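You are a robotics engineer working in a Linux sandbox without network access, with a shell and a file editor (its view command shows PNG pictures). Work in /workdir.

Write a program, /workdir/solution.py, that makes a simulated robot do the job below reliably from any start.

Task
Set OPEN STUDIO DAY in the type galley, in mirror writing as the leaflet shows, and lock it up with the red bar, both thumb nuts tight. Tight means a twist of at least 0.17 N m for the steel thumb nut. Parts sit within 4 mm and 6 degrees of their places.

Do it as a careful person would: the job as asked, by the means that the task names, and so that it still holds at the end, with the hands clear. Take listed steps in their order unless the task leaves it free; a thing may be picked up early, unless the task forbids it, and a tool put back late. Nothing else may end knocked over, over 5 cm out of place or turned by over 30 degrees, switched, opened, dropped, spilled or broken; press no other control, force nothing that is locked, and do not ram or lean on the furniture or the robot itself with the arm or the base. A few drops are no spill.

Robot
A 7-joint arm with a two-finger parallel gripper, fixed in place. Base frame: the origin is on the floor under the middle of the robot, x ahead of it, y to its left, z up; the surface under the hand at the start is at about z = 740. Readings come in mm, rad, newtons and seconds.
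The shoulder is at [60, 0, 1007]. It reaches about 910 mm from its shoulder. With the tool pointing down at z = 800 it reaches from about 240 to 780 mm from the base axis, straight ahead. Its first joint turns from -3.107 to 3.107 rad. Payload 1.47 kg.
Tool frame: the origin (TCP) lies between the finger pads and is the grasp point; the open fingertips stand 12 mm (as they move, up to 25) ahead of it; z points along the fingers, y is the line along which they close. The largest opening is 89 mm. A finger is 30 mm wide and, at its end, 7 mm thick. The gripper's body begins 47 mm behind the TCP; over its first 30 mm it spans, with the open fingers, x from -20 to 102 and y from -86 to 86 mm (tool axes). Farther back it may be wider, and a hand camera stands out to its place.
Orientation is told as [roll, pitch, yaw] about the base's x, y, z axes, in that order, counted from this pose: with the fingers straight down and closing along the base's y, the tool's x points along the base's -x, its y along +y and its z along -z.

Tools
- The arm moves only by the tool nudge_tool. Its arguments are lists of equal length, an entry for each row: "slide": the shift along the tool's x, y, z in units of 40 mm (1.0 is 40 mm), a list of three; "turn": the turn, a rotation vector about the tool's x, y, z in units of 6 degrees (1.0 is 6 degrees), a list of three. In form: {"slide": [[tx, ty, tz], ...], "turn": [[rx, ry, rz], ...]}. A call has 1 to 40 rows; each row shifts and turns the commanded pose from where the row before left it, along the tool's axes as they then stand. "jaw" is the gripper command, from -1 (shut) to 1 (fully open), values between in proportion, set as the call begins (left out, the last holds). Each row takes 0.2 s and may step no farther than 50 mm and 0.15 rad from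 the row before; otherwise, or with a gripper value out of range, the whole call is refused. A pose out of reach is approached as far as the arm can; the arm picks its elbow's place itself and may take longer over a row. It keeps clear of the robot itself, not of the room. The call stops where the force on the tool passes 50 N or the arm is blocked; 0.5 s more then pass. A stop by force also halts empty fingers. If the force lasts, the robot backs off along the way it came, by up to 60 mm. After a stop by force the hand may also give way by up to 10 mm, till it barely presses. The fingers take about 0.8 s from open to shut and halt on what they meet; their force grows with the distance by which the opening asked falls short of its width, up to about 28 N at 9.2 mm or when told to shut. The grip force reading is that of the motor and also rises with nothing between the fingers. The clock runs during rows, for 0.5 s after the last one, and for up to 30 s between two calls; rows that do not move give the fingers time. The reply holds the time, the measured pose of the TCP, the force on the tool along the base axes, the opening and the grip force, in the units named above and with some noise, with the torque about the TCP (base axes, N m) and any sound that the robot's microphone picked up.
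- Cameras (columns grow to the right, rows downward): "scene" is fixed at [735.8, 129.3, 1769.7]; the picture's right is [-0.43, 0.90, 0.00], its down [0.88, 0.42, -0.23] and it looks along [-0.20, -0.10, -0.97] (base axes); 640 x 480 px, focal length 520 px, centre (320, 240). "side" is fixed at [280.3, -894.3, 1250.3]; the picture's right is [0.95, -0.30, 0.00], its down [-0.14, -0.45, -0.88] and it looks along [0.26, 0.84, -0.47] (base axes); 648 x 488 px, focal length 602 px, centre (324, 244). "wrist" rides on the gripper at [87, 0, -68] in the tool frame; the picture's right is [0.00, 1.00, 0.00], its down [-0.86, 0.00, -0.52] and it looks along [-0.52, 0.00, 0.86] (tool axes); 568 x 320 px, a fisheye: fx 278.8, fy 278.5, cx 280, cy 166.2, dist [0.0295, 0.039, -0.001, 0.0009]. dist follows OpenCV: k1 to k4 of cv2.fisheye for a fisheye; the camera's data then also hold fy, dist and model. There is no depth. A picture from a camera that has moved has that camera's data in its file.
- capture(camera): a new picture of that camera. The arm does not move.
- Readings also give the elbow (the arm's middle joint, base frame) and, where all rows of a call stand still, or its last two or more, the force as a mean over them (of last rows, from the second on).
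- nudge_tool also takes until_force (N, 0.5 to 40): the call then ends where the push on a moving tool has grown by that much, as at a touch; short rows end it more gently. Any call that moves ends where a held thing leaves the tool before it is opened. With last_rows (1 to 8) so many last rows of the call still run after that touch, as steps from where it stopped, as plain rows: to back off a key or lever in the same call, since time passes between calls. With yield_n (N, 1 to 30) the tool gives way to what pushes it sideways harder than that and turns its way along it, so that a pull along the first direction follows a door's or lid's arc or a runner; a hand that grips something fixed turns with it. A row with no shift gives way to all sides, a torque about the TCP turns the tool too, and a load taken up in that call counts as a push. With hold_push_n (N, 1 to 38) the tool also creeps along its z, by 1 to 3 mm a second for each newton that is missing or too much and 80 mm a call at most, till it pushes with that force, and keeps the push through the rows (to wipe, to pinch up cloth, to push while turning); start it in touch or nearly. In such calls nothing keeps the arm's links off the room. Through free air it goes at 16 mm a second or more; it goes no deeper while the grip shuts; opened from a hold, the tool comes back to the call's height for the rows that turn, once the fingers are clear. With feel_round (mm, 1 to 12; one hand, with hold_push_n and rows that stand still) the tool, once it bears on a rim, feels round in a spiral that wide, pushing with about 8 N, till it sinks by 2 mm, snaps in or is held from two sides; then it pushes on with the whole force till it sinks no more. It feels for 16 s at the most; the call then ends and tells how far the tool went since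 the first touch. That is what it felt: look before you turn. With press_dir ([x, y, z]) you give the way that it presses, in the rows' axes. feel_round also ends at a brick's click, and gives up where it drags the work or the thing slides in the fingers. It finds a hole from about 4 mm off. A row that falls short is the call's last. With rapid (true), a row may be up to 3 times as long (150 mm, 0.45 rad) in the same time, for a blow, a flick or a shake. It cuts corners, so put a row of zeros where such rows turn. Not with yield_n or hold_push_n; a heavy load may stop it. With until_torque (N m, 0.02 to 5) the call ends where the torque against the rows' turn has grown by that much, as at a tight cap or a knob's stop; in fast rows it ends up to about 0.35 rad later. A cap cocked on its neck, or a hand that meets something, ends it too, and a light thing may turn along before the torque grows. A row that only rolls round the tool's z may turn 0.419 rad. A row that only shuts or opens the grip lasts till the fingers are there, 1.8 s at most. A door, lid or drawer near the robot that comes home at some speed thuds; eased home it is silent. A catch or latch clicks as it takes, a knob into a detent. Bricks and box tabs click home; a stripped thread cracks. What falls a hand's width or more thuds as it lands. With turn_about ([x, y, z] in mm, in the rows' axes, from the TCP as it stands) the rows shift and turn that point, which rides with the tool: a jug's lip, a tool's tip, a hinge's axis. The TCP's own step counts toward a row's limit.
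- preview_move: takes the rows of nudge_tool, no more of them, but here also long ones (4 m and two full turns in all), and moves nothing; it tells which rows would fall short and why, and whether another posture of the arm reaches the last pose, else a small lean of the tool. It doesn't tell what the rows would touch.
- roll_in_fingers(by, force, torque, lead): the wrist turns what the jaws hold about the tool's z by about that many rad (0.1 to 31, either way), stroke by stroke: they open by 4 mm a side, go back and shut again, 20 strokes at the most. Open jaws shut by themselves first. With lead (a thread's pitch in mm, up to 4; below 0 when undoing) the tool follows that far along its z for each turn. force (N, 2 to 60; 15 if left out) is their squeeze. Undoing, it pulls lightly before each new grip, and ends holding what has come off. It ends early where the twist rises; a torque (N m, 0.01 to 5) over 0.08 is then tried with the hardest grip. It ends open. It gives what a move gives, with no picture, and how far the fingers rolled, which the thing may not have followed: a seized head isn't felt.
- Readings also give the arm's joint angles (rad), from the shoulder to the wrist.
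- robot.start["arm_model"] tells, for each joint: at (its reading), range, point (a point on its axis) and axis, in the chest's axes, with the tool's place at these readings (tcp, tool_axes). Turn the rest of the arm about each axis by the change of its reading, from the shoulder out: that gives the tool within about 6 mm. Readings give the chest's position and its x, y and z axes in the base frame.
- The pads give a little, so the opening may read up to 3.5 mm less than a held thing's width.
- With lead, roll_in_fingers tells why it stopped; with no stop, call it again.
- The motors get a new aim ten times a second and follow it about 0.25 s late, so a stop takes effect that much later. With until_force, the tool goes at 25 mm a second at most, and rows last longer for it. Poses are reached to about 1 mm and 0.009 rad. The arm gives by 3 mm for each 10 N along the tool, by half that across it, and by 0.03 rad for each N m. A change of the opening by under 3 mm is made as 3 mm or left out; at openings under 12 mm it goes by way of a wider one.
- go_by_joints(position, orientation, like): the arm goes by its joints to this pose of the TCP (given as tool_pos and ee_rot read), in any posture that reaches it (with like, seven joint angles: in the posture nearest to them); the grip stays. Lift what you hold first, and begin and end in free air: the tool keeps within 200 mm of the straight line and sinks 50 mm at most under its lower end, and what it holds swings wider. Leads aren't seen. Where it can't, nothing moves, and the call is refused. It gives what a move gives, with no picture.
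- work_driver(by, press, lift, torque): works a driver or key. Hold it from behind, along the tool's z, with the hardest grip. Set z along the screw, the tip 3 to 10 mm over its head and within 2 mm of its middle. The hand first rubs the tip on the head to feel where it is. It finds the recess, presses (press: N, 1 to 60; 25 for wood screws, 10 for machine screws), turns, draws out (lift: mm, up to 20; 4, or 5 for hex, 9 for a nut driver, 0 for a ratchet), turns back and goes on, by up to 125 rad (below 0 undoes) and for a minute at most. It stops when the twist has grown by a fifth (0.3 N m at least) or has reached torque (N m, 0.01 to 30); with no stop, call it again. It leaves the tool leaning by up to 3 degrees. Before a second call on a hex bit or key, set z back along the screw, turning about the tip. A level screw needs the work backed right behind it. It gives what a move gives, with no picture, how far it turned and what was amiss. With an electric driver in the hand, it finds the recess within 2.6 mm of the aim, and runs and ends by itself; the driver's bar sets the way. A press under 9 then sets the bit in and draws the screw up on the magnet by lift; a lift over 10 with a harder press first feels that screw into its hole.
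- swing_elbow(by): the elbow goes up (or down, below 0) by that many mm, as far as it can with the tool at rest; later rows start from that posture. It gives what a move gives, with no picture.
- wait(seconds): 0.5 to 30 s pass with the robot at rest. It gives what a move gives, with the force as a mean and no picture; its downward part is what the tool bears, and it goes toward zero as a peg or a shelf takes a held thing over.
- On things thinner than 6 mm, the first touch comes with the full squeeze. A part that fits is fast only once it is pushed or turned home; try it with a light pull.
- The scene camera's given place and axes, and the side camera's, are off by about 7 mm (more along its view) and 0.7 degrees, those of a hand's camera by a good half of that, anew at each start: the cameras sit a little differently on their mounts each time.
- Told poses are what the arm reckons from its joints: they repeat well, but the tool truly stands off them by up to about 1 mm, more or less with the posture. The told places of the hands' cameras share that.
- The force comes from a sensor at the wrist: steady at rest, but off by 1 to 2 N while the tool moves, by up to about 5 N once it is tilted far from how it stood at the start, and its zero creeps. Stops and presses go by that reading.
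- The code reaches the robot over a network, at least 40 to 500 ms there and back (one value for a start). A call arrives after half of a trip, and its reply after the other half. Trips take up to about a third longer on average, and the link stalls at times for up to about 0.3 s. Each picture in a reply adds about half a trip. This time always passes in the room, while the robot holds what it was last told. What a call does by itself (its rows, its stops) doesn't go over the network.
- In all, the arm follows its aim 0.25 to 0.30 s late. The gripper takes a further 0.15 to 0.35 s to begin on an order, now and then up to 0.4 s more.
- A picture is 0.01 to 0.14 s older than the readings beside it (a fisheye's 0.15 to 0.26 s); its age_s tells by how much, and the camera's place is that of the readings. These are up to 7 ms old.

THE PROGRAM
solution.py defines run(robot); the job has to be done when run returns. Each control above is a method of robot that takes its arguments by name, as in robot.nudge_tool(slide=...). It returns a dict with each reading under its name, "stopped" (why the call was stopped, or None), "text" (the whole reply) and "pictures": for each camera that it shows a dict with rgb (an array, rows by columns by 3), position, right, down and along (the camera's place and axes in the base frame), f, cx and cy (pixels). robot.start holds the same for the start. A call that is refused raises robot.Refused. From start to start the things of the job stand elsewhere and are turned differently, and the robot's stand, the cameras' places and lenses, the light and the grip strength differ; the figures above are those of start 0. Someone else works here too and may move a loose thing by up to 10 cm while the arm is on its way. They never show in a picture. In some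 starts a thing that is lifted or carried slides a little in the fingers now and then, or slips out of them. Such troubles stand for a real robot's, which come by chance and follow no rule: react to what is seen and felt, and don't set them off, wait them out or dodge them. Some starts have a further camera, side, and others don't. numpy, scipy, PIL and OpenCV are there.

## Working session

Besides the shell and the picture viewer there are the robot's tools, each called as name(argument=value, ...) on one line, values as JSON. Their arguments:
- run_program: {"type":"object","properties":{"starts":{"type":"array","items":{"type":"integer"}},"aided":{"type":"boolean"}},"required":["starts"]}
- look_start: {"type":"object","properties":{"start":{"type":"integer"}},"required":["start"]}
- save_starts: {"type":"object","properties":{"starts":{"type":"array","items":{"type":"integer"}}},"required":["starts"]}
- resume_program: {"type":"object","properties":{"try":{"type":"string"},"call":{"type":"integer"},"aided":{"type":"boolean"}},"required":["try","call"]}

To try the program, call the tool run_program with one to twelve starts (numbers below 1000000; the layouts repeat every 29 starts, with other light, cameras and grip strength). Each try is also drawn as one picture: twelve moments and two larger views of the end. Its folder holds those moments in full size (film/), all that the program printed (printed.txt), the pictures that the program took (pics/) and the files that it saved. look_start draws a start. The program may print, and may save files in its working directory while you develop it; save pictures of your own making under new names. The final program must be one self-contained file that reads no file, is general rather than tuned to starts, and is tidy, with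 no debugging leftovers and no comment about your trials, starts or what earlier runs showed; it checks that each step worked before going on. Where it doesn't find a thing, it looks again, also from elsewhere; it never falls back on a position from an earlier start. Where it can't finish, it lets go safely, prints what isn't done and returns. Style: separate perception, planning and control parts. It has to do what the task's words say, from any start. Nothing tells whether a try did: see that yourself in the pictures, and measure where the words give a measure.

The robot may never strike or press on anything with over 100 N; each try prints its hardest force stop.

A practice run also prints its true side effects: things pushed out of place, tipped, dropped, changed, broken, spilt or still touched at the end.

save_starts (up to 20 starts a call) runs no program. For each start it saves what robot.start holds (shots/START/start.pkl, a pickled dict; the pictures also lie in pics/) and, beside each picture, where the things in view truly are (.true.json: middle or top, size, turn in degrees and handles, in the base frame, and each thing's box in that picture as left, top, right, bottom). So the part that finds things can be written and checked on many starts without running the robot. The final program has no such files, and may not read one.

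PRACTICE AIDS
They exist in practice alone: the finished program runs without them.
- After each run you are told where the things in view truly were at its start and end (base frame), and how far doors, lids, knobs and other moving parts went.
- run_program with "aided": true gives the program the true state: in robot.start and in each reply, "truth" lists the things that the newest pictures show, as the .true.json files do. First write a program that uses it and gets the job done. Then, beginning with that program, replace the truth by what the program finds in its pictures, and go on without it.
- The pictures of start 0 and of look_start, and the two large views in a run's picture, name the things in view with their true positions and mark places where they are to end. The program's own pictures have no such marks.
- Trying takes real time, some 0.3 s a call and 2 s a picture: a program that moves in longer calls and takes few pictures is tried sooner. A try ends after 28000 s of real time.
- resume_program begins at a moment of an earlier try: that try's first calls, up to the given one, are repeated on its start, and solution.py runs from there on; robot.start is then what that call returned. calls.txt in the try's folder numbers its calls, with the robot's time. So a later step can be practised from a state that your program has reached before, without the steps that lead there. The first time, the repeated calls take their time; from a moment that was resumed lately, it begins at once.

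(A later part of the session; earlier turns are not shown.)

```bash
cd /workdir && wc -l src/*.py && cat src/00_head.py src/10_geometry.py src/20_solids.py
```

```text
   18 src/00_head.py
   95 src/10_geometry.py
  182 src/20_solids.py
  134 src/25_things.py
  153 src/30_views.py
  127 src/32_fitting.py
  133 src/34_search.py
  239 src/36_bench.py
   63 src/40_kinematics.py
  114 src/50_arm.py
 1258 total
"""Set OPEN STUDIO DAY in the type galley and lock it up with the red bar.

Lengths are in mm, angles in rad, forces in N, all in the robot's base frame
unless a name says otherwise.
"""

import collections
import functools
import itertools
import math
from dataclasses import dataclass, field

import cv2
import numpy as np
from scipy.optimize import linear_sum_assignment
from scipy.spatial.transform import Rotation


# =============================================================================
# Geometry
# =============================================================================

X, Y, Z = np.eye(3)
POINTING_DOWN = np.diag([-1.0, 1.0, -1.0])


def unit(v):
    v = np.asarray(v, float)
    return v / np.maximum(np.linalg.norm(v, axis=-1, keepdims=True), 1e-12)


def dot(a, b):
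    return np.einsum("...i,...i->...", a, b)


def length(v):
    return float(np.linalg.norm(v))


def wrap(angle):
    return (angle + math.pi) % math.tau - math.pi


def rotation(vector):
    return cv2.Rodrigues(np.asarray(vector, float))[0]


def rotation_vector(matrix):
    return Rotation.from_matrix(matrix).as_rotvec()


def rotation_between(a, b):
    """The shortest rotation that takes direction a to direction b."""
    axis = np.cross(a, b)
    if length(axis) < 1e-9 and np.dot(a, b) < 0:
        return rotation(unit(np.cross(a, X if abs(a[0]) < 0.9 else Y)) * math.pi)
    return rotation(unit(axis) * math.atan2(length(axis), np.dot(a, b)))


def angle_between(a, b):
    return math.acos(np.clip(np.dot(unit(a), unit(b)), -1, 1))


def bearing(v):
    return math.atan2(v[1], v[0])


def heading(angle):
    return np.array([math.cos(angle), math.sin(angle), 0.0])


class Pose:
    """A rigid placement: axes R (as columns) and origin p."""

    def __init__(self, R=None, p=(0, 0, 0)):
        self.R = np.eye(3) if R is None else np.array(R, float)
        self.p = np.array(p, float)

    def __matmul__(self, other):
        return Pose(self.R @ other.R, self.R @ other.p + self.p)

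    def __call__(self, points):
        return np.asarray(points, float) @ self.R.T + self.p

    def inverse(self):
        return Pose(self.R.T, -self.R.T @ self.p)

    def local(self, points):
        return (np.asarray(points, float) - self.p) @ self.R

    def shifted(self, by):
        return Pose(self.R, self.p + by)

    def turned(self, vector, about=None):
        about = self.p if about is None else about
        turn = rotation(vector)
        return Pose(turn @ self.R, about + turn @ (self.p - about))

    def distance(self, other):
        """Separation from another pose, as (mm, rad)."""
        return length(self.p - other.p), length(rotation_vector(self.R.T @ other.R))


def tool_axes(yaw, lean=(0, 0, 0)):
    """Tool axes turned by yaw from the rest pose, then leant by a level rotation vector."""
    return rotation(lean) @ rotation(Z * yaw) @ POINTING_DOWN


def yaw_and_lean(axes):
    lean = rotation_between(-Z, axes[:, 2])
    return bearing((lean.T @ axes @ POINTING_DOWN)[:, 0]), rotation_vector(lean)


# =============================================================================
# Solid models: what a thing looks like from any side
# =============================================================================

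PLAIN, WOOD, INK, BROWN, RED, BRASS, MAT, STEEL, DARK, PAPER, PRINT = MATERIALS = range(11)

EDGE = np.dtype([("point", float, 3), ("along", float, 3), ("face", float, 3), ("other", float, 3),
                 ("margin", float), ("material", int), ("weight", float)])


def edge_samples(points, face, inward, other, material, margin=0.0, weight=1.0):
    """Points on a border of a face. They show where both `face` and `other` face the eye."""
    samples = np.zeros(len(points), EDGE)
    samples["point"], samples["face"], samples["other"] = points, face, other
    samples["along"] = np.cross(face, inward)
    samples["margin"], samples["material"], samples["weight"] = margin, material, weight
    return samples


def corner_samples(points, a, b, material, crease=0.5):
    """A right-angled edge between faces a and b: as the outline of either, or as a crease."""
    return [edge_samples(points, a, -b, -b, material), edge_samples(points, b, -a, -a, material),
            edge_samples(points, a, -b, b, PLAIN, 0.15, crease)]


def spaced(low, high, spacing):
    count = max(2, round((high - low) / spacing))
    return low + (high - low) * (np.arange(count) + 0.5) / count


def ring(count):
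    angles = np.arange(count) * math.tau / count
    return np.stack([np.cos(angles), np.sin(angles), np.zeros(count)], 1)


class Block:
    def __init__(self, low, high, material=PLAIN):
        self.low, self.high = np.minimum(low, high) * 1.0, np.maximum(low, high) * 1.0
        self.material = material

    def edges(self, spacing):
        found, axes = [], np.eye(3)
        for i, j, k in ((0, 1, 2), (1, 2, 0), (2, 0, 1)):
            line = np.outer(spaced(self.low[i], self.high[i], spacing), axes[i])
            for a, b in itertools.product((axes[j], -axes[j]), (axes[k], -axes[k])):
                corner = np.where(a + b > 0, self.high, self.low) * np.abs(a + b)
                found += corner_samples(corner + line, a, b, self.material)
        return found

    def span(self, origin, ray):
        """Where rays enter and leave the bounding box."""
        a, b = (self.low - origin) / ray, (self.high - origin) / ray
        near, far = np.minimum(a, b), np.maximum(a, b)
        return (np.maximum(np.maximum(near[:, 0], near[:, 1]), np.maximum(near[:, 2], 0)),
                np.minimum(np.minimum(far[:, 0], far[:, 1]), far[:, 2]))

    def trace(self, origin, ray):
        enter, leave = self.span(origin, ray)
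        return np.where(enter < leave, enter, np.inf)


class Drum(Block):
    """An upright cylinder."""

    def __init__(self, x, y, radius, bottom, top, material=PLAIN):
        super().__init__([x - radius, y - radius, bottom], [x + radius, y + radius, top], material)
        self.centre, self.radius = np.array([x, y, 0.0]), radius

    def edges(self, spacing):
        found, out = [], ring(max(8, round(math.tau * self.radius / spacing)))
        for z, cap in ((self.low[2], -Z), (self.high[2], Z)):
            rim = self.centre + out * self.radius + z * Z
            found += corner_samples(rim, cap, out, self.material, crease=1.0)
        out = ring(32)
        before, after = (out @ rotation(Z * side * math.pi / 32) for side in (1, -1))
        for z in spaced(self.low[2], self.high[2], spacing):
            side, onward = self.centre + out * self.radius + z * Z, np.cross(Z, out)
            found += [edge_samples(side, after, onward, -before, self.material),
                      edge_samples(side, before, -onward, -after, self.material)]
        return found

    def trace(self, origin, ray):
        enter, leave = self.span(origin, ray)
        flat, offset = ray[:, :2], (origin - self.centre)[..., :2]
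        a, b = dot(flat, flat), dot(flat, offset)
        root = np.sqrt(np.maximum(b * b - a * (dot(offset, offset) - self.radius ** 2), 0))
        enter, leave = np.maximum(enter, (-b - root) / a), np.minimum(leave, (-b + root) / a)
        return np.where(enter < leave, enter, np.inf)


class Bore(Drum):
    """A hole right through a part, which shows as a dark disc at either end."""

    def __init__(self, x, radius, depth):
        super().__init__(x, 0, radius, -depth / 2 - 0.05, depth / 2 + 0.05, DARK)

    def edges(self, spacing):
        out = ring(14)
        return [edge_samples(self.centre + out * self.radius + z * Z, cap, -out, cap, DARK, 0.25, 1.5)
                for z, cap in ((self.low[2], -Z), (self.high[2], Z))]


class Relief(Block):
    """A raised letter face. Its outlines run with the ink on their left."""

    CELL, CELLS = 0.25, 200

    def __init__(self, outlines, bottom, top):
        corners = np.vstack(outlines)
        super().__init__(np.r_[corners.min(0), bottom], np.r_[corners.max(0), top], INK)
        self.outlines = outlines
        self.mask = np.zeros((self.CELLS, self.CELLS), np.uint8)
        cells = [np.int32((line / self.CELL + self.CELLS / 2 - 0.5) * 16) for line in outlines]
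        cv2.fillPoly(self.mask, cells, 1, shift=4)

    def edges(self, spacing):
        found = []
        for line in self.outlines:
            line = np.c_[line, np.zeros(len(line))]
            sides = np.roll(line, -1, 0) - line
            ends = np.cumsum(np.linalg.norm(sides, axis=1))
            at = spaced(0, ends[-1], spacing)
            side = np.searchsorted(ends, at)
            way = unit(sides[side])
            points, out = (line + sides)[side] - way * (ends[side] - at)[:, None], np.cross(way, Z)
            found += [edge_samples(points + self.high[2] * Z, Z, -out, -out, INK),
                      edge_samples(points + self.low[2] * Z, out, Z, Z, INK)]
        return found

    def trace(self, origin, ray):
        enter, leave = self.span(origin, ray)
        hit, inside = np.full(len(enter), np.inf), np.nonzero(enter < leave)[0]
        origin = np.broadcast_to(origin, ray.shape)[inside, :2]
        for share in (0.98, 0.66, 0.33, 0.02):
            depth = enter[inside] + (leave - enter)[inside] * share
            cell = np.int32((origin + ray[inside, :2] * depth[:, None]) / self.CELL + self.CELLS / 2)
            hit[inside] = np.where(self.mask[cell[:, 1], cell[:, 0]], depth, hit[inside])
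        return hit


class Shape:
    """A rigid thing made of solids; `spacing` is that of the marks by which it is recognised."""

    def __init__(self, name, solids, spacing=3.5):
        self.name, self.solids, self.spacing = name, solids, spacing
        self.material = solids[0].material
        self.low = np.min([solid.low for solid in solids], 0)
        self.high = np.max([solid.high for solid in solids], 0)
        self.size = self.high - self.low
        self.corners = np.array(list(itertools.product(*zip(self.low, self.high))))
        self.radius = float(np.linalg.norm(self.corners, axis=1).max())

    def edges(self):
        return np.concatenate([edge for solid in self.solids for edge in solid.edges(self.spacing)])

    def probes(self):
        """Points spread over the telling parts of the surface: places, normals and materials."""
        origins, rays = [], []
        for i, j, k in ((0, 1, 2), (1, 2, 0), (2, 0, 1)):
            grid = np.meshgrid(*(spaced(self.low[n], self.high[n], 1.2 * self.spacing) for n in (j, k)))
            for start, way in ((self.low[i] - 1, 1), (self.high[i] + 1, -1)):
                origin = np.zeros((grid[0].size, 3))
                origin[:, i], origin[:, j], origin[:, k] = start, grid[0].ravel(), grid[1].ravel()
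                origins.append(origin)
                rays.append(np.tile(np.eye(3)[i] * way, (len(origin), 1)))
        origins, rays = np.vstack(origins), np.vstack(rays)
        depth, material = self.trace(origins, rays)
        hit = material != PLAIN
        return origins[hit] + rays[hit] * depth[hit, None], -rays[hit], material[hit]

    def trace(self, origin, ray):
        """Distance to the first hit and its material, for rays in the thing's own axes."""
        depth, material, ray = np.inf, PLAIN, ray + 1e-9
        for solid in self.solids:
            hit = solid.trace(origin, ray)
            material = np.where(hit < depth, solid.material, material)
            depth = np.minimum(depth, hit)
        return depth, material
```

```bash
cd /workdir && cat src/25_things.py src/30_views.py
```

```text
# =============================================================================
# The things of the job
# =============================================================================

LETTER_LENGTH, LETTER_HEIGHT, RELIEF_DEPTH = 40.0, 23.0, 3.0
LETTER_WIDTHS = {"O": 31.9, "P": 26.6, "E": 24.1, "N": 33.0, "S": 28.0, "T": 25.7, "U": 29.0,
                 "D": 30.0, "I": 14.0, "A": 33.9, "Y": 30.7}

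# The mirrored faces as outlines of corners (x, y), or (x, y, radius) where they are rounded.
GLYPHS = {
    "O": [[(13.8, -17.8, 10.4), (13.8, 17.8, 10.4), (-13.8, 17.8, 10.4), (-13.8, -17.8, 10.4)],
          [(7.5, 11.4, 4), (7.5, -11.4, 4), (-7.5, -11.4, 4), (-7.5, 11.4, 4)]],
    "P": [[(11.3, -17.8), (11.3, 17.8), (-11.3, 17.8, 10.4), (-11.3, -5, 10.4), (5, -5), (5, -17.8)],
          [(5, 11.4), (5, 1.3), (-5, 1.3, 4), (-5, 11.4, 4)]],
    "E": [[(10, -17.8), (10, 17.8), (-10, 17.8), (-10, 11.4), (3.7, 11.4), (3.7, 3.2), (-6.3, 3.2),
           (-6.3, -3.2), (3.7, -3.2), (3.7, -11.4), (-10, -11.4), (-10, -17.8)]],
    "N": [[(14.3, -17.8), (14.3, 17.8), (6, 17.8), (-7.6, -5), (-7.6, 17.8), (-14.3, 17.8),
           (-14.3, -17.8), (-6, -17.8), (7.6, 5), (7.6, -17.8)]],
    "S": [[(11.9, -7.6), (5.6, -7.6), (5.6, -11.4, 3.7), (-5.6, -11.4, 4), (-5.6, -3.2, 4),
           (11.9, -3.2, 10.4), (11.9, 17.8, 10.4), (-11.9, 17.8, 10.1), (-11.9, 7.6), (-5.6, 7.6),
           (-5.6, 11.4, 3.7), (5.6, 11.4, 4), (5.6, 3.2, 4), (-11.9, 3.2, 10.4),
           (-11.9, -17.8, 10.4), (11.9, -17.8, 10.1)]],
    "T": [[(3.2, -17.8), (3.2, 11.4), (10.7, 11.4), (10.7, 17.8), (-10.7, 17.8), (-10.7, 11.4),
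           (-3.2, 11.4), (-3.2, -17.8)]],
    "U": [[(12.5, -17.8, 10.4), (12.5, 17.8), (6.2, 17.8), (6.2, -11.4, 4), (-6.2, -11.4, 4),
           (-6.2, 17.8), (-12.5, 17.8), (-12.5, -17.8, 10.4)]],
    "D": [[(12.9, -17.8), (12.9, 17.8), (-12.9, 17.8, 10.4), (-12.9, -17.8, 10.4)],
          [(6.6, 11.4), (6.6, -11.4), (-6.6, -11.4, 4), (-6.6, 11.4, 4)]],
    "I": [[(3.7, -17.8), (3.7, 17.8), (-3.7, 17.8), (-3.7, -17.8)]],
    "A": [[(14.8, -17.8), (4.3, 17.8), (-4.3, 17.8), (-14.8, -17.8), (-8.5, -17.8), (-6.4, -10.7),
           (6.4, -10.7), (8.5, -17.8)], [(0, 10), (4.7, -5.2), (-4.7, -5.2)]],
    "Y": [[(3.2, -17.8), (3.2, -2.9), (13.2, 17.8), (6.2, 17.8), (0, 4.2), (-6.2, 17.8),
           (-13.2, 17.8), (-3.2, -2.9), (-3.2, -17.8)]],
}

# The galley's frame lies on its bed: x to the right wall, y to the head wall.
BED_THICKNESS, WALL_HEIGHT, INNER_HALF_WIDTH, HEAD_WALL = 5.0, 12.6, 80.5, 83.0
STUD_X, STUD_Y, STUD_HEIGHT = 95.0, -74.0, 21.0
NUT_RADIUS, NUT_HEIGHT, NUT_HEAD = 12.4, 19.6, 11.0
NOMINAL_TABLE, MAT_THICKNESS = 740.0, 9.0
LEAFLET_LEAN = math.radians(60)


def outline(corners):
    points = []
    for i, (x, y, *radius) in enumerate(corners):
        if not radius:
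            points.append((x, y))
            continue
        back, on = (unit(np.subtract(corners[j % len(corners)][:2], (x, y))) for j in (i - 1, i + 1))
        points += [(x, y) + radius[0] * (back * (1 - math.sin(turn)) + on * (1 - math.cos(turn)))
                   for turn in np.linspace(0, math.pi / 2, 7)]
    return np.array(points, float)


def letter(name):
    half = np.array([LETTER_WIDTHS[name], LETTER_LENGTH, LETTER_HEIGHT]) / 2
    face = Relief([outline(line) for line in GLYPHS[name]], half[2] - RELIEF_DEPTH, half[2])
    return Shape(name, [Block(-half, half - RELIEF_DEPTH * Z, WOOD), face])


def block(name, size, material, spacing=4.0, bores=()):
    return Shape(name, [Block(np.divide(size, -2), np.divide(size, 2), material), *bores], spacing)


def thumb_nut():
    top = NUT_HEIGHT / 2
    solids = [Drum(0, 0, NUT_RADIUS, top - NUT_HEAD, top, STEEL), Drum(0, 0, 6.8, -top, top - NUT_HEAD, STEEL)]
    return Shape("nut", [*solids, Bore(0, 3.0, NUT_HEIGHT)], 2.5)


def type_galley():
    solids = [Block([-92.2, HEAD_WALL, 0], [92.2, 94.4, WALL_HEIGHT], BRASS),
              Block([-110, -94.1, -BED_THICKNESS], [110, 94.1, 0])]
    for side in (1, -1):
        solids += [Block([side * INNER_HALF_WIDTH, -62, 0], [side * 92.2, HEAD_WALL, WALL_HEIGHT], BRASS),
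                   Drum(side * STUD_X, STUD_Y, 2.3, 0, STUD_HEIGHT)]
    return Shape("galley", solids, spacing=6.0)


def leaflet():
    """The card with its two rows of five pictures; its frame lies on the middle of its foot."""
    solids = [Block([-210, 0, -1], [210, 297, 0], PAPER)]
    solids += [Block([x - 30, y - 25, 0], [x + 30, y + 25, 0.1], PRINT)
               for x in np.linspace(-161, 161, 5) for y in (65, 195)]
    return Shape("leaflet", solids, spacing=10.0)


LETTERS = [letter(name) for name in GLYPHS]
NARROW_QUAD = block("narrow quad", (42.0, LETTER_LENGTH, 15.5), BROWN)
WIDE_QUAD = block("wide quad", (63.1, LETTER_LENGTH, 15.5), BROWN)
REGLET = block("reglet", (157.9, 12.5, 15.5), BROWN)
BAR = block("red bar", (213.8, 20.0, 13.6), RED, 5.0, [Bore(x, 3.45, 13.6) for x in (STUD_X, -STUD_X)])
NUT, GALLEY, LEAFLET = thumb_nut(), type_galley(), leaflet()
BOARD = block("mat", (280.0, 304.0, MAT_THICKNESS), MAT, spacing=14.0)
SHAPES = {shape.name: shape for shape in (*LETTERS, NARROW_QUAD, WIDE_QUAD, REGLET, BAR, NUT)}

# The forme from the head down; each line runs from the right wall to the left one.
FORME = [[*"OPEN", "narrow quad"], ["reglet"], [*"STUDIO"], ["reglet"], [*"DAY", "wide quad"]]
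STOCK = [*itertools.chain(*FORME), "red bar", "nut", "nut"]
READS_BOTH_WAYS = {*"OSNI", "narrow quad", "wide quad", "reglet", "red bar", "nut"}

FULL_OPENING, FINGER_WIDTH, FINGER_THICKNESS = 89.0, 30.0, 7.0


def fingertip(opening):
    """How far the fingertips stand ahead of the TCP; the fingers swing on 55 mm links."""
    return math.sqrt(55 ** 2 - (opening / 2 - 8.5) ** 2) - 29.7


def finger_blocks(opening, profile):
    """Mirrored blocks from rows of half width, reach outward, and front and back behind the tip."""
    tip, inner = fingertip(opening), opening / 2
    return [Block([-across, side * inner, tip - back], [across, side * (inner + out), tip - front], DARK)
            for across, out, front, back in profile for side in (1, -1)]


FINGERTIPS = {}


def fingertips(opening):
    if opening not in FINGERTIPS:
        FINGERTIPS[opening] = Shape("fingertips", fingers(opening).solids[:4], spacing=2.0)
        e = FINGERTIPS[opening].edges
        FINGERTIPS[opening].edges = e[(e["margin"] == 0) & (e["point"][:, 2] > fingertip(opening) - 30) & (e["point"][:, 0] > 10)
                                      & (np.abs(e["point"][:, 1]) > 1.5)]
    return FINGERTIPS[opening]


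def fingers(opening):
    """The fingers as the hand's camera sees them."""
    return Shape("fingers", finger_blocks(opening, [(14.5, 6.4, 0, 38), (11, 12.5, 15, 50), (19, 16, 42, 100), (19, 32, 54, 100)]))


# =============================================================================
# Perception: pictures
# =============================================================================

LUMA = np.float32([0.3, 0.55, 0.15])
HUES = {WOOD: (24, 15, 0.3), BROWN: (60, 15, 0.24), RED: (88, 14, 0.6), BRASS: (8, 9, 0.5), MAT: (-80, 30, 0.12)}
STANDS_OUT = np.zeros((len(MATERIALS), 3), np.float32)
STANDS_OUT[[WOOD, INK, BROWN, RED, BRASS, MAT, DARK]] = [
    [1, 0, -1], [-1, 0, 1], [1, -1, 0], [1, -1, 0], [0.5, 0.5, -1], [-1, 0.5, -0.5], -LUMA]
EDGE_BINS = 8


def ramp(value, low, high):
    return np.clip((value - low) / (high - low), 0, 1)


def blur(image, sigma):
    return cv2.GaussianBlur(image, (0, 0), sigma)


def sample(image, uv):
    uv = uv.astype(np.float32)
    return cv2.remap(image, uv[..., 0], uv[..., 1], cv2.INTER_LINEAR, borderMode=cv2.BORDER_REPLICATE)


def likeness(colour, material):
    """From 0 to 1: how well each pixel's hue and saturation suit a coloured material."""
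    logs = np.log(colour + 6)
    red, yellow = logs[..., 0] - logs[..., 1], logs[..., 1] - logs[..., 2]
    hue, spread, saturation = HUES[material]
    miss = (np.degrees(np.arctan2(red, yellow)) - hue) / spread
    return np.exp(-0.25 * miss ** 4) * ramp(np.hypot(red, yellow), saturation / 2, saturation)


class Camera:
    """A lens, its white balance, and its place on whatever carries it."""

    def __init__(self, picture, carrier):
        self.focal = np.array([picture["f"], picture.get("fy", picture["f"])])
        self.centre = np.array([picture["cx"], picture["cy"]])
        self.distortion = picture.get("dist")
        self.size = np.array(picture["rgb"].shape[1::-1])
        axes = Rotation.from_matrix(np.array([picture[key] for key in ("right", "down", "along")]).T)
        self.mount = carrier.inverse() @ Pose(axes.as_matrix(), picture["position"])
        pixels = picture["rgb"].reshape(-1, 3).astype(np.float32) + 1
        pixels = pixels[pixels.max(1) < 250]
        pale = pixels[pixels.min(1) >= np.percentile(pixels.min(1), 75)]
        self.balance = np.median(pale[:, 1:2] / pale, 0)

    def _spread(self, angle):
        """Distance from the picture's centre, in focal lengths, of a ray at this angle."""
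        if self.distortion is None:
            return np.tan(np.minimum(angle, 1.5))
        return angle * np.polyval([*self.distortion[::-1], 1], angle * angle)

    def project(self, points):
        off_axis = np.hypot(points[..., 0], points[..., 1]) + 1e-9
        spread = self._spread(np.arctan2(off_axis, points[..., 2]))
        return points[..., :2] * (spread / off_axis)[..., None] * self.focal + self.centre

    def rays(self):
        plane = (np.stack(np.meshgrid(*map(np.arange, self.size)), -1) - self.centre) / self.focal
        angles = np.linspace(0, 1.4, 500)
        angle = np.interp(np.linalg.norm(plane, axis=-1), self._spread(angles), angles)
        return np.dstack([unit(plane) * np.sin(angle)[..., None], np.cos(angle)])


@dataclass(eq=False)
class Body:
    shape: Shape
    pose: Pose

    @property
    def name(self):
        return self.shape.name

    @property
    def corners(self):
        return self.pose(self.shape.corners)


class View:
    """One picture, with the pose of the tool and the opening of the hand when it was taken."""

    def __init__(self, camera, picture, tool=None, opening=None):
        self.camera, self.tool, self.opening = camera, tool or Pose(), opening
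        self.colour = picture["rgb"].astype(np.float32) * camera.balance
        self._evidence = {}

    @property
    def pose(self):
        return self.tool @ self.camera.mount

    def project(self, points):
        return self.camera.project(self.pose.local(points))

    def render(self, body, margin=0):
        """The window of the picture round a body, with the body's depth and material there."""
        shares = np.array(list(itertools.product(np.linspace(0, 1, 5), repeat=3)))
        uv = self.project(body.pose(body.shape.low + body.shape.size * shares))
        low = np.clip(uv.min(0) - 2 - margin, 0, self.camera.size).astype(int)
        high = np.clip(uv.max(0) + 3 + margin, 0, self.camera.size).astype(int)
        window = np.s_[low[1]:high[1], low[0]:high[0]]
        eye, rays = body.pose.inverse() @ self.pose, self.camera.rays[window]
        depth, material = body.shape.trace(eye.p, rays.reshape(-1, 3) @ eye.R.T)
        return window, depth.reshape(rays.shape[:2]), material.reshape(rays.shape[:2])

    def depths(self, bodies, margin):
        """Distance to the nearest of the bodies at each pixel, their outlines grown by a margin."""
        nearest = np.full(self.colour.shape[:2], 1e6, np.float32)
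        for body in bodies:
            window, depth, _ = self.render(body)
            nearest[window] = np.minimum(nearest[window], depth)
        return cv2.erode(nearest, np.ones((2 * margin + 1,) * 2, np.uint8))

    def hand_depth(self):
        return self.depths([] if self.opening is None else [Body(fingers(self.opening), self.tool)], 2)

    def shows(self, points):
        """Which points lie within the picture and are not behind the hand."""
        uv, depth = self.project(points), self.hand_depth
        pixel = np.clip(np.rint(uv), 0, self.camera.size - 1).astype(int)
        inside = np.all((uv > 2) & (uv < self.camera.size - 3), -1)
        return inside & (depth[pixel[..., 1], pixel[..., 0]] > np.linalg.norm(points - self.pose.p, axis=-1))

    def evidence(self, material):
        """From -1 to 1: how much each pixel speaks for a material."""
        if material not in self._evidence:
            self._evidence[material] = self._weigh(material).astype(np.float32)
        return self._evidence[material]

    def _weigh(self, material):
        colour = blur(self.colour, 0.6)
        if material in (WOOD, INK):
            wooden = likeness(colour, WOOD)
            yellow = np.maximum(colour[..., 0] - colour[..., 2], 0)
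            nearby = cv2.dilate(yellow * (wooden > 0.5), np.ones((17, 17), np.uint8))
            share = yellow / (nearby + 3)
            if material == WOOD:
                return 2 * wooden * ramp(share, 0.2, 0.5) - 1
            return 1.6 * (1 - ramp(share, 0.3, 0.7)) * (1 - likeness(colour, MAT)) * (nearby > 8) - 1
        if material in HUES:
            return 2 * likeness(colour, material) - 1
        if material == STEEL:
            return 0.3 - 0.65 * (np.max([self.evidence(coloured) for coloured in HUES], 0) + 1)
        luma, size = colour @ LUMA, 19 if material == DARK else 61
        surroundings = cv2.morphologyEx(luma, cv2.MORPH_CLOSE, np.ones((size, size), np.uint8))
        dark = 1 - ramp(luma / (surroundings + 1), 0.6, 0.9)
        return {DARK: 2 * dark - 1, PRINT: dark, PAPER: -0.5 * dark}[material]
```

```bash
cd /workdir && cat src/32_fitting.py src/34_search.py
```

```text
# =============================================================================
# Perception: fitting a model's edges to pictures
# =============================================================================

FREE = np.eye(6)
SLIDING = FREE[:, [0, 1, 5]]


def visible_edges(view, body, others=()):
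    """The body's edge samples that the view should show."""
    edges, eye = body.shape.edges, body.pose.local(view.pose.p)
    back = unit(eye - edges["point"])
    edges = edges[np.minimum(dot(back, edges["face"]), dot(back, edges["other"])) > edges["margin"]]
    if body.shape is not FINGERTIPS.get(view.opening):
        edges = edges[view.shows(body.pose(edges["point"]))]
    ray = body.pose(edges["point"]) - view.pose.p
    distance, ray = np.linalg.norm(ray, axis=1), unit(ray)
    clear = body.shape.trace(eye, ray @ body.pose.R)[0] > distance - 2.0
    towards = unit(body.pose.p - view.pose.p)
    for other in others:
        aside = length(np.cross(other.pose.p - view.pose.p, towards))
        if other is not body and aside < other.shape.radius + body.shape.radius:
            clear &= other.shape.trace(other.pose.local(view.pose.p), ray @ other.pose.R)[0] > distance - 1.0
    return edges[clear]


class EdgeMatch:
    """Where a view shows a body's edges, looking `reach` pixels to either side of each."""

    def __init__(self, view, body, reach, others=()):
        self.view, self.body, self.reach = view, body, reach
        self.edges = edges = visible_edges(view, body, others)
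        if len(edges) == 0:
            return
        uv = view.project(body.pose(edges["point"]))
        along = unit(view.project(body.pose(edges["point"] + 0.1 * edges["along"])) - uv)
        self.outward = along[:, ::-1] * [1, -1]
        offsets = np.arange(-reach - 1.5, reach + 1.6, 0.5)
        line = uv[:, None] + offsets[:, None] * self.outward[:, None]
        profile = (sample(view.colour, line + 0.7 * along[:, None])
                   + sample(view.colour, line - 0.7 * along[:, None])) / 2
        step, offsets = profile[:, :-4] - profile[:, 4:], offsets[2:-2]
        size = np.linalg.norm(step, axis=2)
        expected = ramp(dot(step, STANDS_OUT[edges["material"]][:, None]) / (size + 1), 0.0, 0.15)
        size *= np.where(STANDS_OUT[edges["material"]].any(1)[:, None], expected, 1)
        contrast = size / (30 + profile.mean((1, 2)))[:, None]
        before, here, after = contrast[:, :-2], contrast[:, 1:-1], contrast[:, 2:]
        merit = np.sqrt(here) * ((here >= before) & (here > after)) / (1 + (offsets[1:-1] / reach) ** 2)
        best = np.arange(len(edges)), merit.argmax(1)
        vertex = (before - after)[best] / np.minimum((before - 2 * here + after)[best], -1e-6)
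        self.found = uv + self.outward * (offsets[1:-1][best[1]] + 0.25 * np.clip(vertex, -1, 1))[:, None]
        self.strength = ramp(here[best], 0.04, 0.2) * (merit[best] > 0)

    def misses(self):
        return dot(self.view.project(self.body.pose(self.edges["point"])) - self.found, self.outward)

    def equations(self):
        """Weighted misses, and their slopes for a twist of the body and for one of the camera."""
        camera, points = self.view.pose, self.body.pose(self.edges["point"])
        local = camera.local(points)
        uv = self.view.camera.project(local + 0.01 * np.eye(4)[:, None, 1:])
        miss = dot(uv[0] - self.found, self.outward)
        slope = dot(uv[1:] - uv[0], self.outward).T / 0.01
        weight = np.sqrt(self.strength * self.edges["weight"] / (1 + (miss / (0.3 * self.reach)) ** 2))
        slope *= weight[:, None]
        in_base = slope @ camera.R.T
        return (miss * weight, np.c_[in_base, np.cross(points - self.body.pose.p, in_base)],
                -np.c_[slope, np.cross(local, slope)])


def match_edges(views, body, reach, others=()):
    matches = [EdgeMatch(view, body, reach, others) for view in views]
    return [match for match in matches if len(match.edges)]


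def twisted(pose, twist):
    return pose.turned(twist[3:]).shifted(twist[:3])


def stiffness(radius):
    """A weak pull toward the present pose, so that what the pictures leave open stays put."""
    return np.diag([0.3] * 3 + [0.1 * radius ** 2] * 3)


def fit(body, views, freedom=FREE, reaches=(6, 4, 2.5, 2), others=()):
    """Moves the body, within its freedom, until its edges lie on those in the pictures."""
    for reach in reaches:
        matches = match_edges(views, body, reach, others)
        for _ in range(2 if matches else 0):
            miss, slope, _ = map(np.concatenate, zip(*(match.equations() for match in matches)))
            normal = freedom.T @ (slope.T @ slope + stiffness(body.shape.radius)) @ freedom
            body.pose = twisted(body.pose, -freedom @ np.linalg.solve(normal, freedom.T @ slope.T @ miss))
    return body


def edge_support(body, views, others=()):
    """The share of the body's edges that the pictures bear out, and how many were in sight."""
    matches = match_edges(views, body, 2, others)
    count = sum(match.edges["weight"].sum() for match in matches)
    support = sum(np.sum(match.edges["weight"] * match.strength * np.exp(-(match.misses() / 0.9) ** 2))
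                  for match in matches)
    return support / max(count, 1), count


def calibrate(camera, bodies, views, reaches):
    """Adjusts the camera's mount together with the bodies; the fingertips tie it to the tool."""
    for reach in reaches:
        groups = [match_edges(views, body, reach, bodies) for body in bodies]
        tips = [match for view in views
                for match in match_edges([view], Body(fingertips(view.opening), view.tool), 2 * reach)]
        for _ in range(2):
            normal, pull, steps = stiffness(150), np.zeros(6), []
            for match in tips:
                miss, _, slope = match.equations()
                normal, pull = normal + slope.T @ slope, pull + slope.T @ miss
            for body, matches in zip(bodies, groups):
                if matches:
                    miss, own, slope = map(np.concatenate, zip(*(match.equations() for match in matches)))
                    step = np.linalg.solve(own.T @ own + stiffness(body.shape.radius), own.T @ np.c_[miss, slope])
                    normal, pull = normal + slope.T @ (slope - own @ step[:, 1:]), pull + slope.T @ (miss - own @ step[:, 0])
                    steps.append((body, step))
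            twist = -np.linalg.solve(normal, pull)
            camera.mount = camera.mount @ twisted(Pose(), twist)
            for body, step in steps:
                body.pose = twisted(body.pose, -step @ np.r_[1, twist])


# =============================================================================
# Perception: searching pictures for a shape
# =============================================================================


def unexplained_pixels(views, bodies):
    """For each view, 1 where it shows neither the hand nor one of the bodies."""
    return {view: np.float32(np.minimum(view.depths(bodies, 1), view.hand_depth) > 1e5) for view in views}


def colour_support(body, views, unexplained):
    """The area over which the pictures bear out the body's colours, and its whole area in them."""
    support = total = 0.0
    for view in views:
        window, _, materials = view.render(body)
        area = unexplained[view][window] * (length(body.pose.p - view.pose.p) / view.camera.focal[0]) ** 2
        for material in set(np.unique(materials)) - {PLAIN}:
            support += np.sum((area * view.evidence(material)[window])[materials == material])
            total += np.sum(area[materials == material])
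    return support, max(total, 1.0)


def best_views(views, place, count, radius):
    """The views that show a place well: near, steep, whole, and from different sides."""
    rim, chosen = np.vstack([place + ring(8) * radius, place]), []
    shown = {view: view.shows(rim).mean() for view in views}
    views = [view for view in views if shown[view] > 0.3]

    def worth(view):
        back = view.pose.p - place
        apart = min([angle_between(back, other.pose.p - place) for other in chosen], default=1)
        return shown[view] ** 2 * unit(back)[2] / length(back) * (0.5 + min(apart, 0.5))

    while views and len(chosen) < count:
        chosen.append(max(views, key=worth))
        views.remove(chosen[-1])
    return chosen


def log_gradient(colour, sigma):
    logs = blur(np.log(colour + 25), sigma)
    dx, dy = cv2.Sobel(logs, -1, 1, 0) / 8, cv2.Sobel(logs, -1, 0, 1) / 8
    return dx, dy, np.sqrt(dot(dx, dx) + dot(dy, dy)) + 1e-6


class Patch:
    """Views laid onto a level square round a place, so that many poses can be tried at once."""

    def __init__(self, views, unexplained, centre, half, cell):
        self.views, self.unexplained, self.centre, self.cell = views, unexplained, np.array(centre), cell
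        self.middle = math.ceil(half / cell)
        steps = np.arange(-self.middle, self.middle + 1) * cell
        self.points = self.centre + np.dstack([*np.meshgrid(steps, steps), np.zeros((len(steps),) * 2)])
        self.pixels = {view: view.project(self.points).astype(np.float32) for view in views}
        self.open = {view: np.all((uv > 2) & (uv < view.camera.size - 3), -1) * sample(unexplained[view], uv)
                     for view, uv in self.pixels.items()}
        self._layers = {}

    def layer(self, view, channel):
        """A view's evidence for a material or, in the channels after those, for edges of one direction."""
        if (view, channel) not in self._layers:
            if channel in MATERIALS:
                layer = blur(sample(view.evidence(channel), self.pixels[view]), 0.6)
            else:
                way = (channel - len(MATERIALS)) * math.pi / EDGE_BINS
                dx, dy, size = log_gradient(sample(view.colour, self.pixels[view]), 0.7)
                across = np.linalg.norm(dy * math.cos(way) - dx * math.sin(way), axis=2)
                edge = blur(ramp(size, 0.015, 0.08) * (across / size) ** 8, 0.7)
                layer = edge - blur(edge, 5)
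            self._layers[view, channel] = layer * self.open[view]
        return self._layers[view, channel]

    def _roundness(self, view):
        """High where colourless edges run all ways within a nut's breadth."""
        dx, dy, size = log_gradient(view.colour, 0.9)
        usable = cv2.erode(self.unexplained[view], np.ones((5, 5))) * (blur(view.evidence(STEEL), 1.5) > -0.6)
        weight = usable * ramp(size, 0.012, 0.09) / size ** 2
        xx, xy, yy = (blur(sample(weight * dot(a, b), self.pixels[view]), 7 / self.cell)
                      for a, b in ((dx, dx), (dx, dy), (dy, dy)))
        return np.sqrt(np.maximum((xx + yy) / 2 - np.hypot((xx - yy) / 2, xy), 0))

    def spots(self, material, size, least):
        """Places where the views agree on something of a material and size, the clearest first."""
        total, count = 0, 0.3
        for view in self.views:
            weight = self.open[view] * ramp(unit(view.pose.p - self.points)[..., 2], 0.45, 0.7)
            total += weight * (self._roundness(view) if material == STEEL else (self.layer(view, material) + 1) / 2)
            count += weight
        height = blur(total / count, size / self.cell)
        peaks = (height >= cv2.dilate(height, np.ones((9, 9)))) & (height > least)
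        return self.points[peaks][np.argsort(-height[peaks])]

    def _cells(self, points, R, p, eye):
        """Where the eye sees a shape's points on the square for each pose, in cells from its middle."""
        rays = points @ R.transpose(0, 2, 1) + (p - eye)[:, None]
        return (rays * ((self.centre[2] - eye[2]) / rays[..., 2:]) + eye - self.centre)[..., :2] / self.cell

    def _marks(self, shape, R, p, eye):
        """For each pose, the cells, channels and weights of the marks that the eye should see."""
        back = unit(np.einsum("oji,oj->oi", R, eye - p))
        points, normals, materials = shape.probes
        weights = np.maximum(back @ normals.T, 0) * shape.spacing ** 2
        channels = np.tile(materials, (len(R), 1))
        if shape.material == STEEL:
            edges = shape.edges
            seen = np.minimum(back @ edges["face"].T, back @ edges["other"].T) > edges["margin"]
            seen &= [shape.trace(edges["point"] + 60 * way, np.tile(-way, (len(edges), 1)))[0] > 58 for way in back]
            run = self._cells(edges["point"] + edges["along"], R, p, eye) - self._cells(edges["point"], R, p, eye)
            bins = np.rint(np.arctan2(run[..., 1], run[..., 0]) / math.pi * EDGE_BINS).astype(int) % EDGE_BINS
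            points, channels = np.vstack([points, edges["point"]]), np.hstack([channels, len(MATERIALS) + bins])
            weights = np.hstack([weights, 28.0 * seen * edges["weight"]])
        chosen = np.argsort(-weights, 1)[:, :(weights > 0).sum(1).max()]
        return (self._cells(points[chosen], R, p, eye), np.take_along_axis(channels, chosen, 1),
                np.take_along_axis(weights, chosen, 1).astype(np.float32))

    def search(self, shape, R, p, reach, stride, count):
        """Shifts the poses (R, p) over a level grid, and gives the best few as bodies with scores."""
        side, steps = 2 * self.middle + 1, int(reach / (stride * self.cell))
        shifts = stride * np.array(list(itertools.product(range(-steps, steps + 1), repeat=2)))
        limit, jumps = self.middle - steps * stride, np.int32(shifts @ [1, side])[:, None]
        scores = np.zeros((len(R), len(shifts)), np.float32)
        for view in self.views:
            cells, channels, weights = self._marks(shape, R, p, view.pose.p)
            used = np.unique(channels)
            layers = np.stack([self.layer(view, channel) for channel in used]).ravel()
            cells = np.clip(np.rint(cells), -limit, limit) + self.middle
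            first = np.int32((np.searchsorted(used, channels) * side + cells[..., 1]) * side + cells[..., 0])
            for rows in np.array_split(np.arange(len(R)), 1 + first.size * len(shifts) // 500000):
                scores[rows] += (layers.take(first[rows, None] + jumps) @ weights[rows, :, None])[..., 0]
        return [(scores[i].max(), Body(shape, Pose(R[i], p[i] + np.r_[shifts[scores[i].argmax()] * self.cell, 0])))
                for i in np.argsort(-scores.max(1))[:count]]
```

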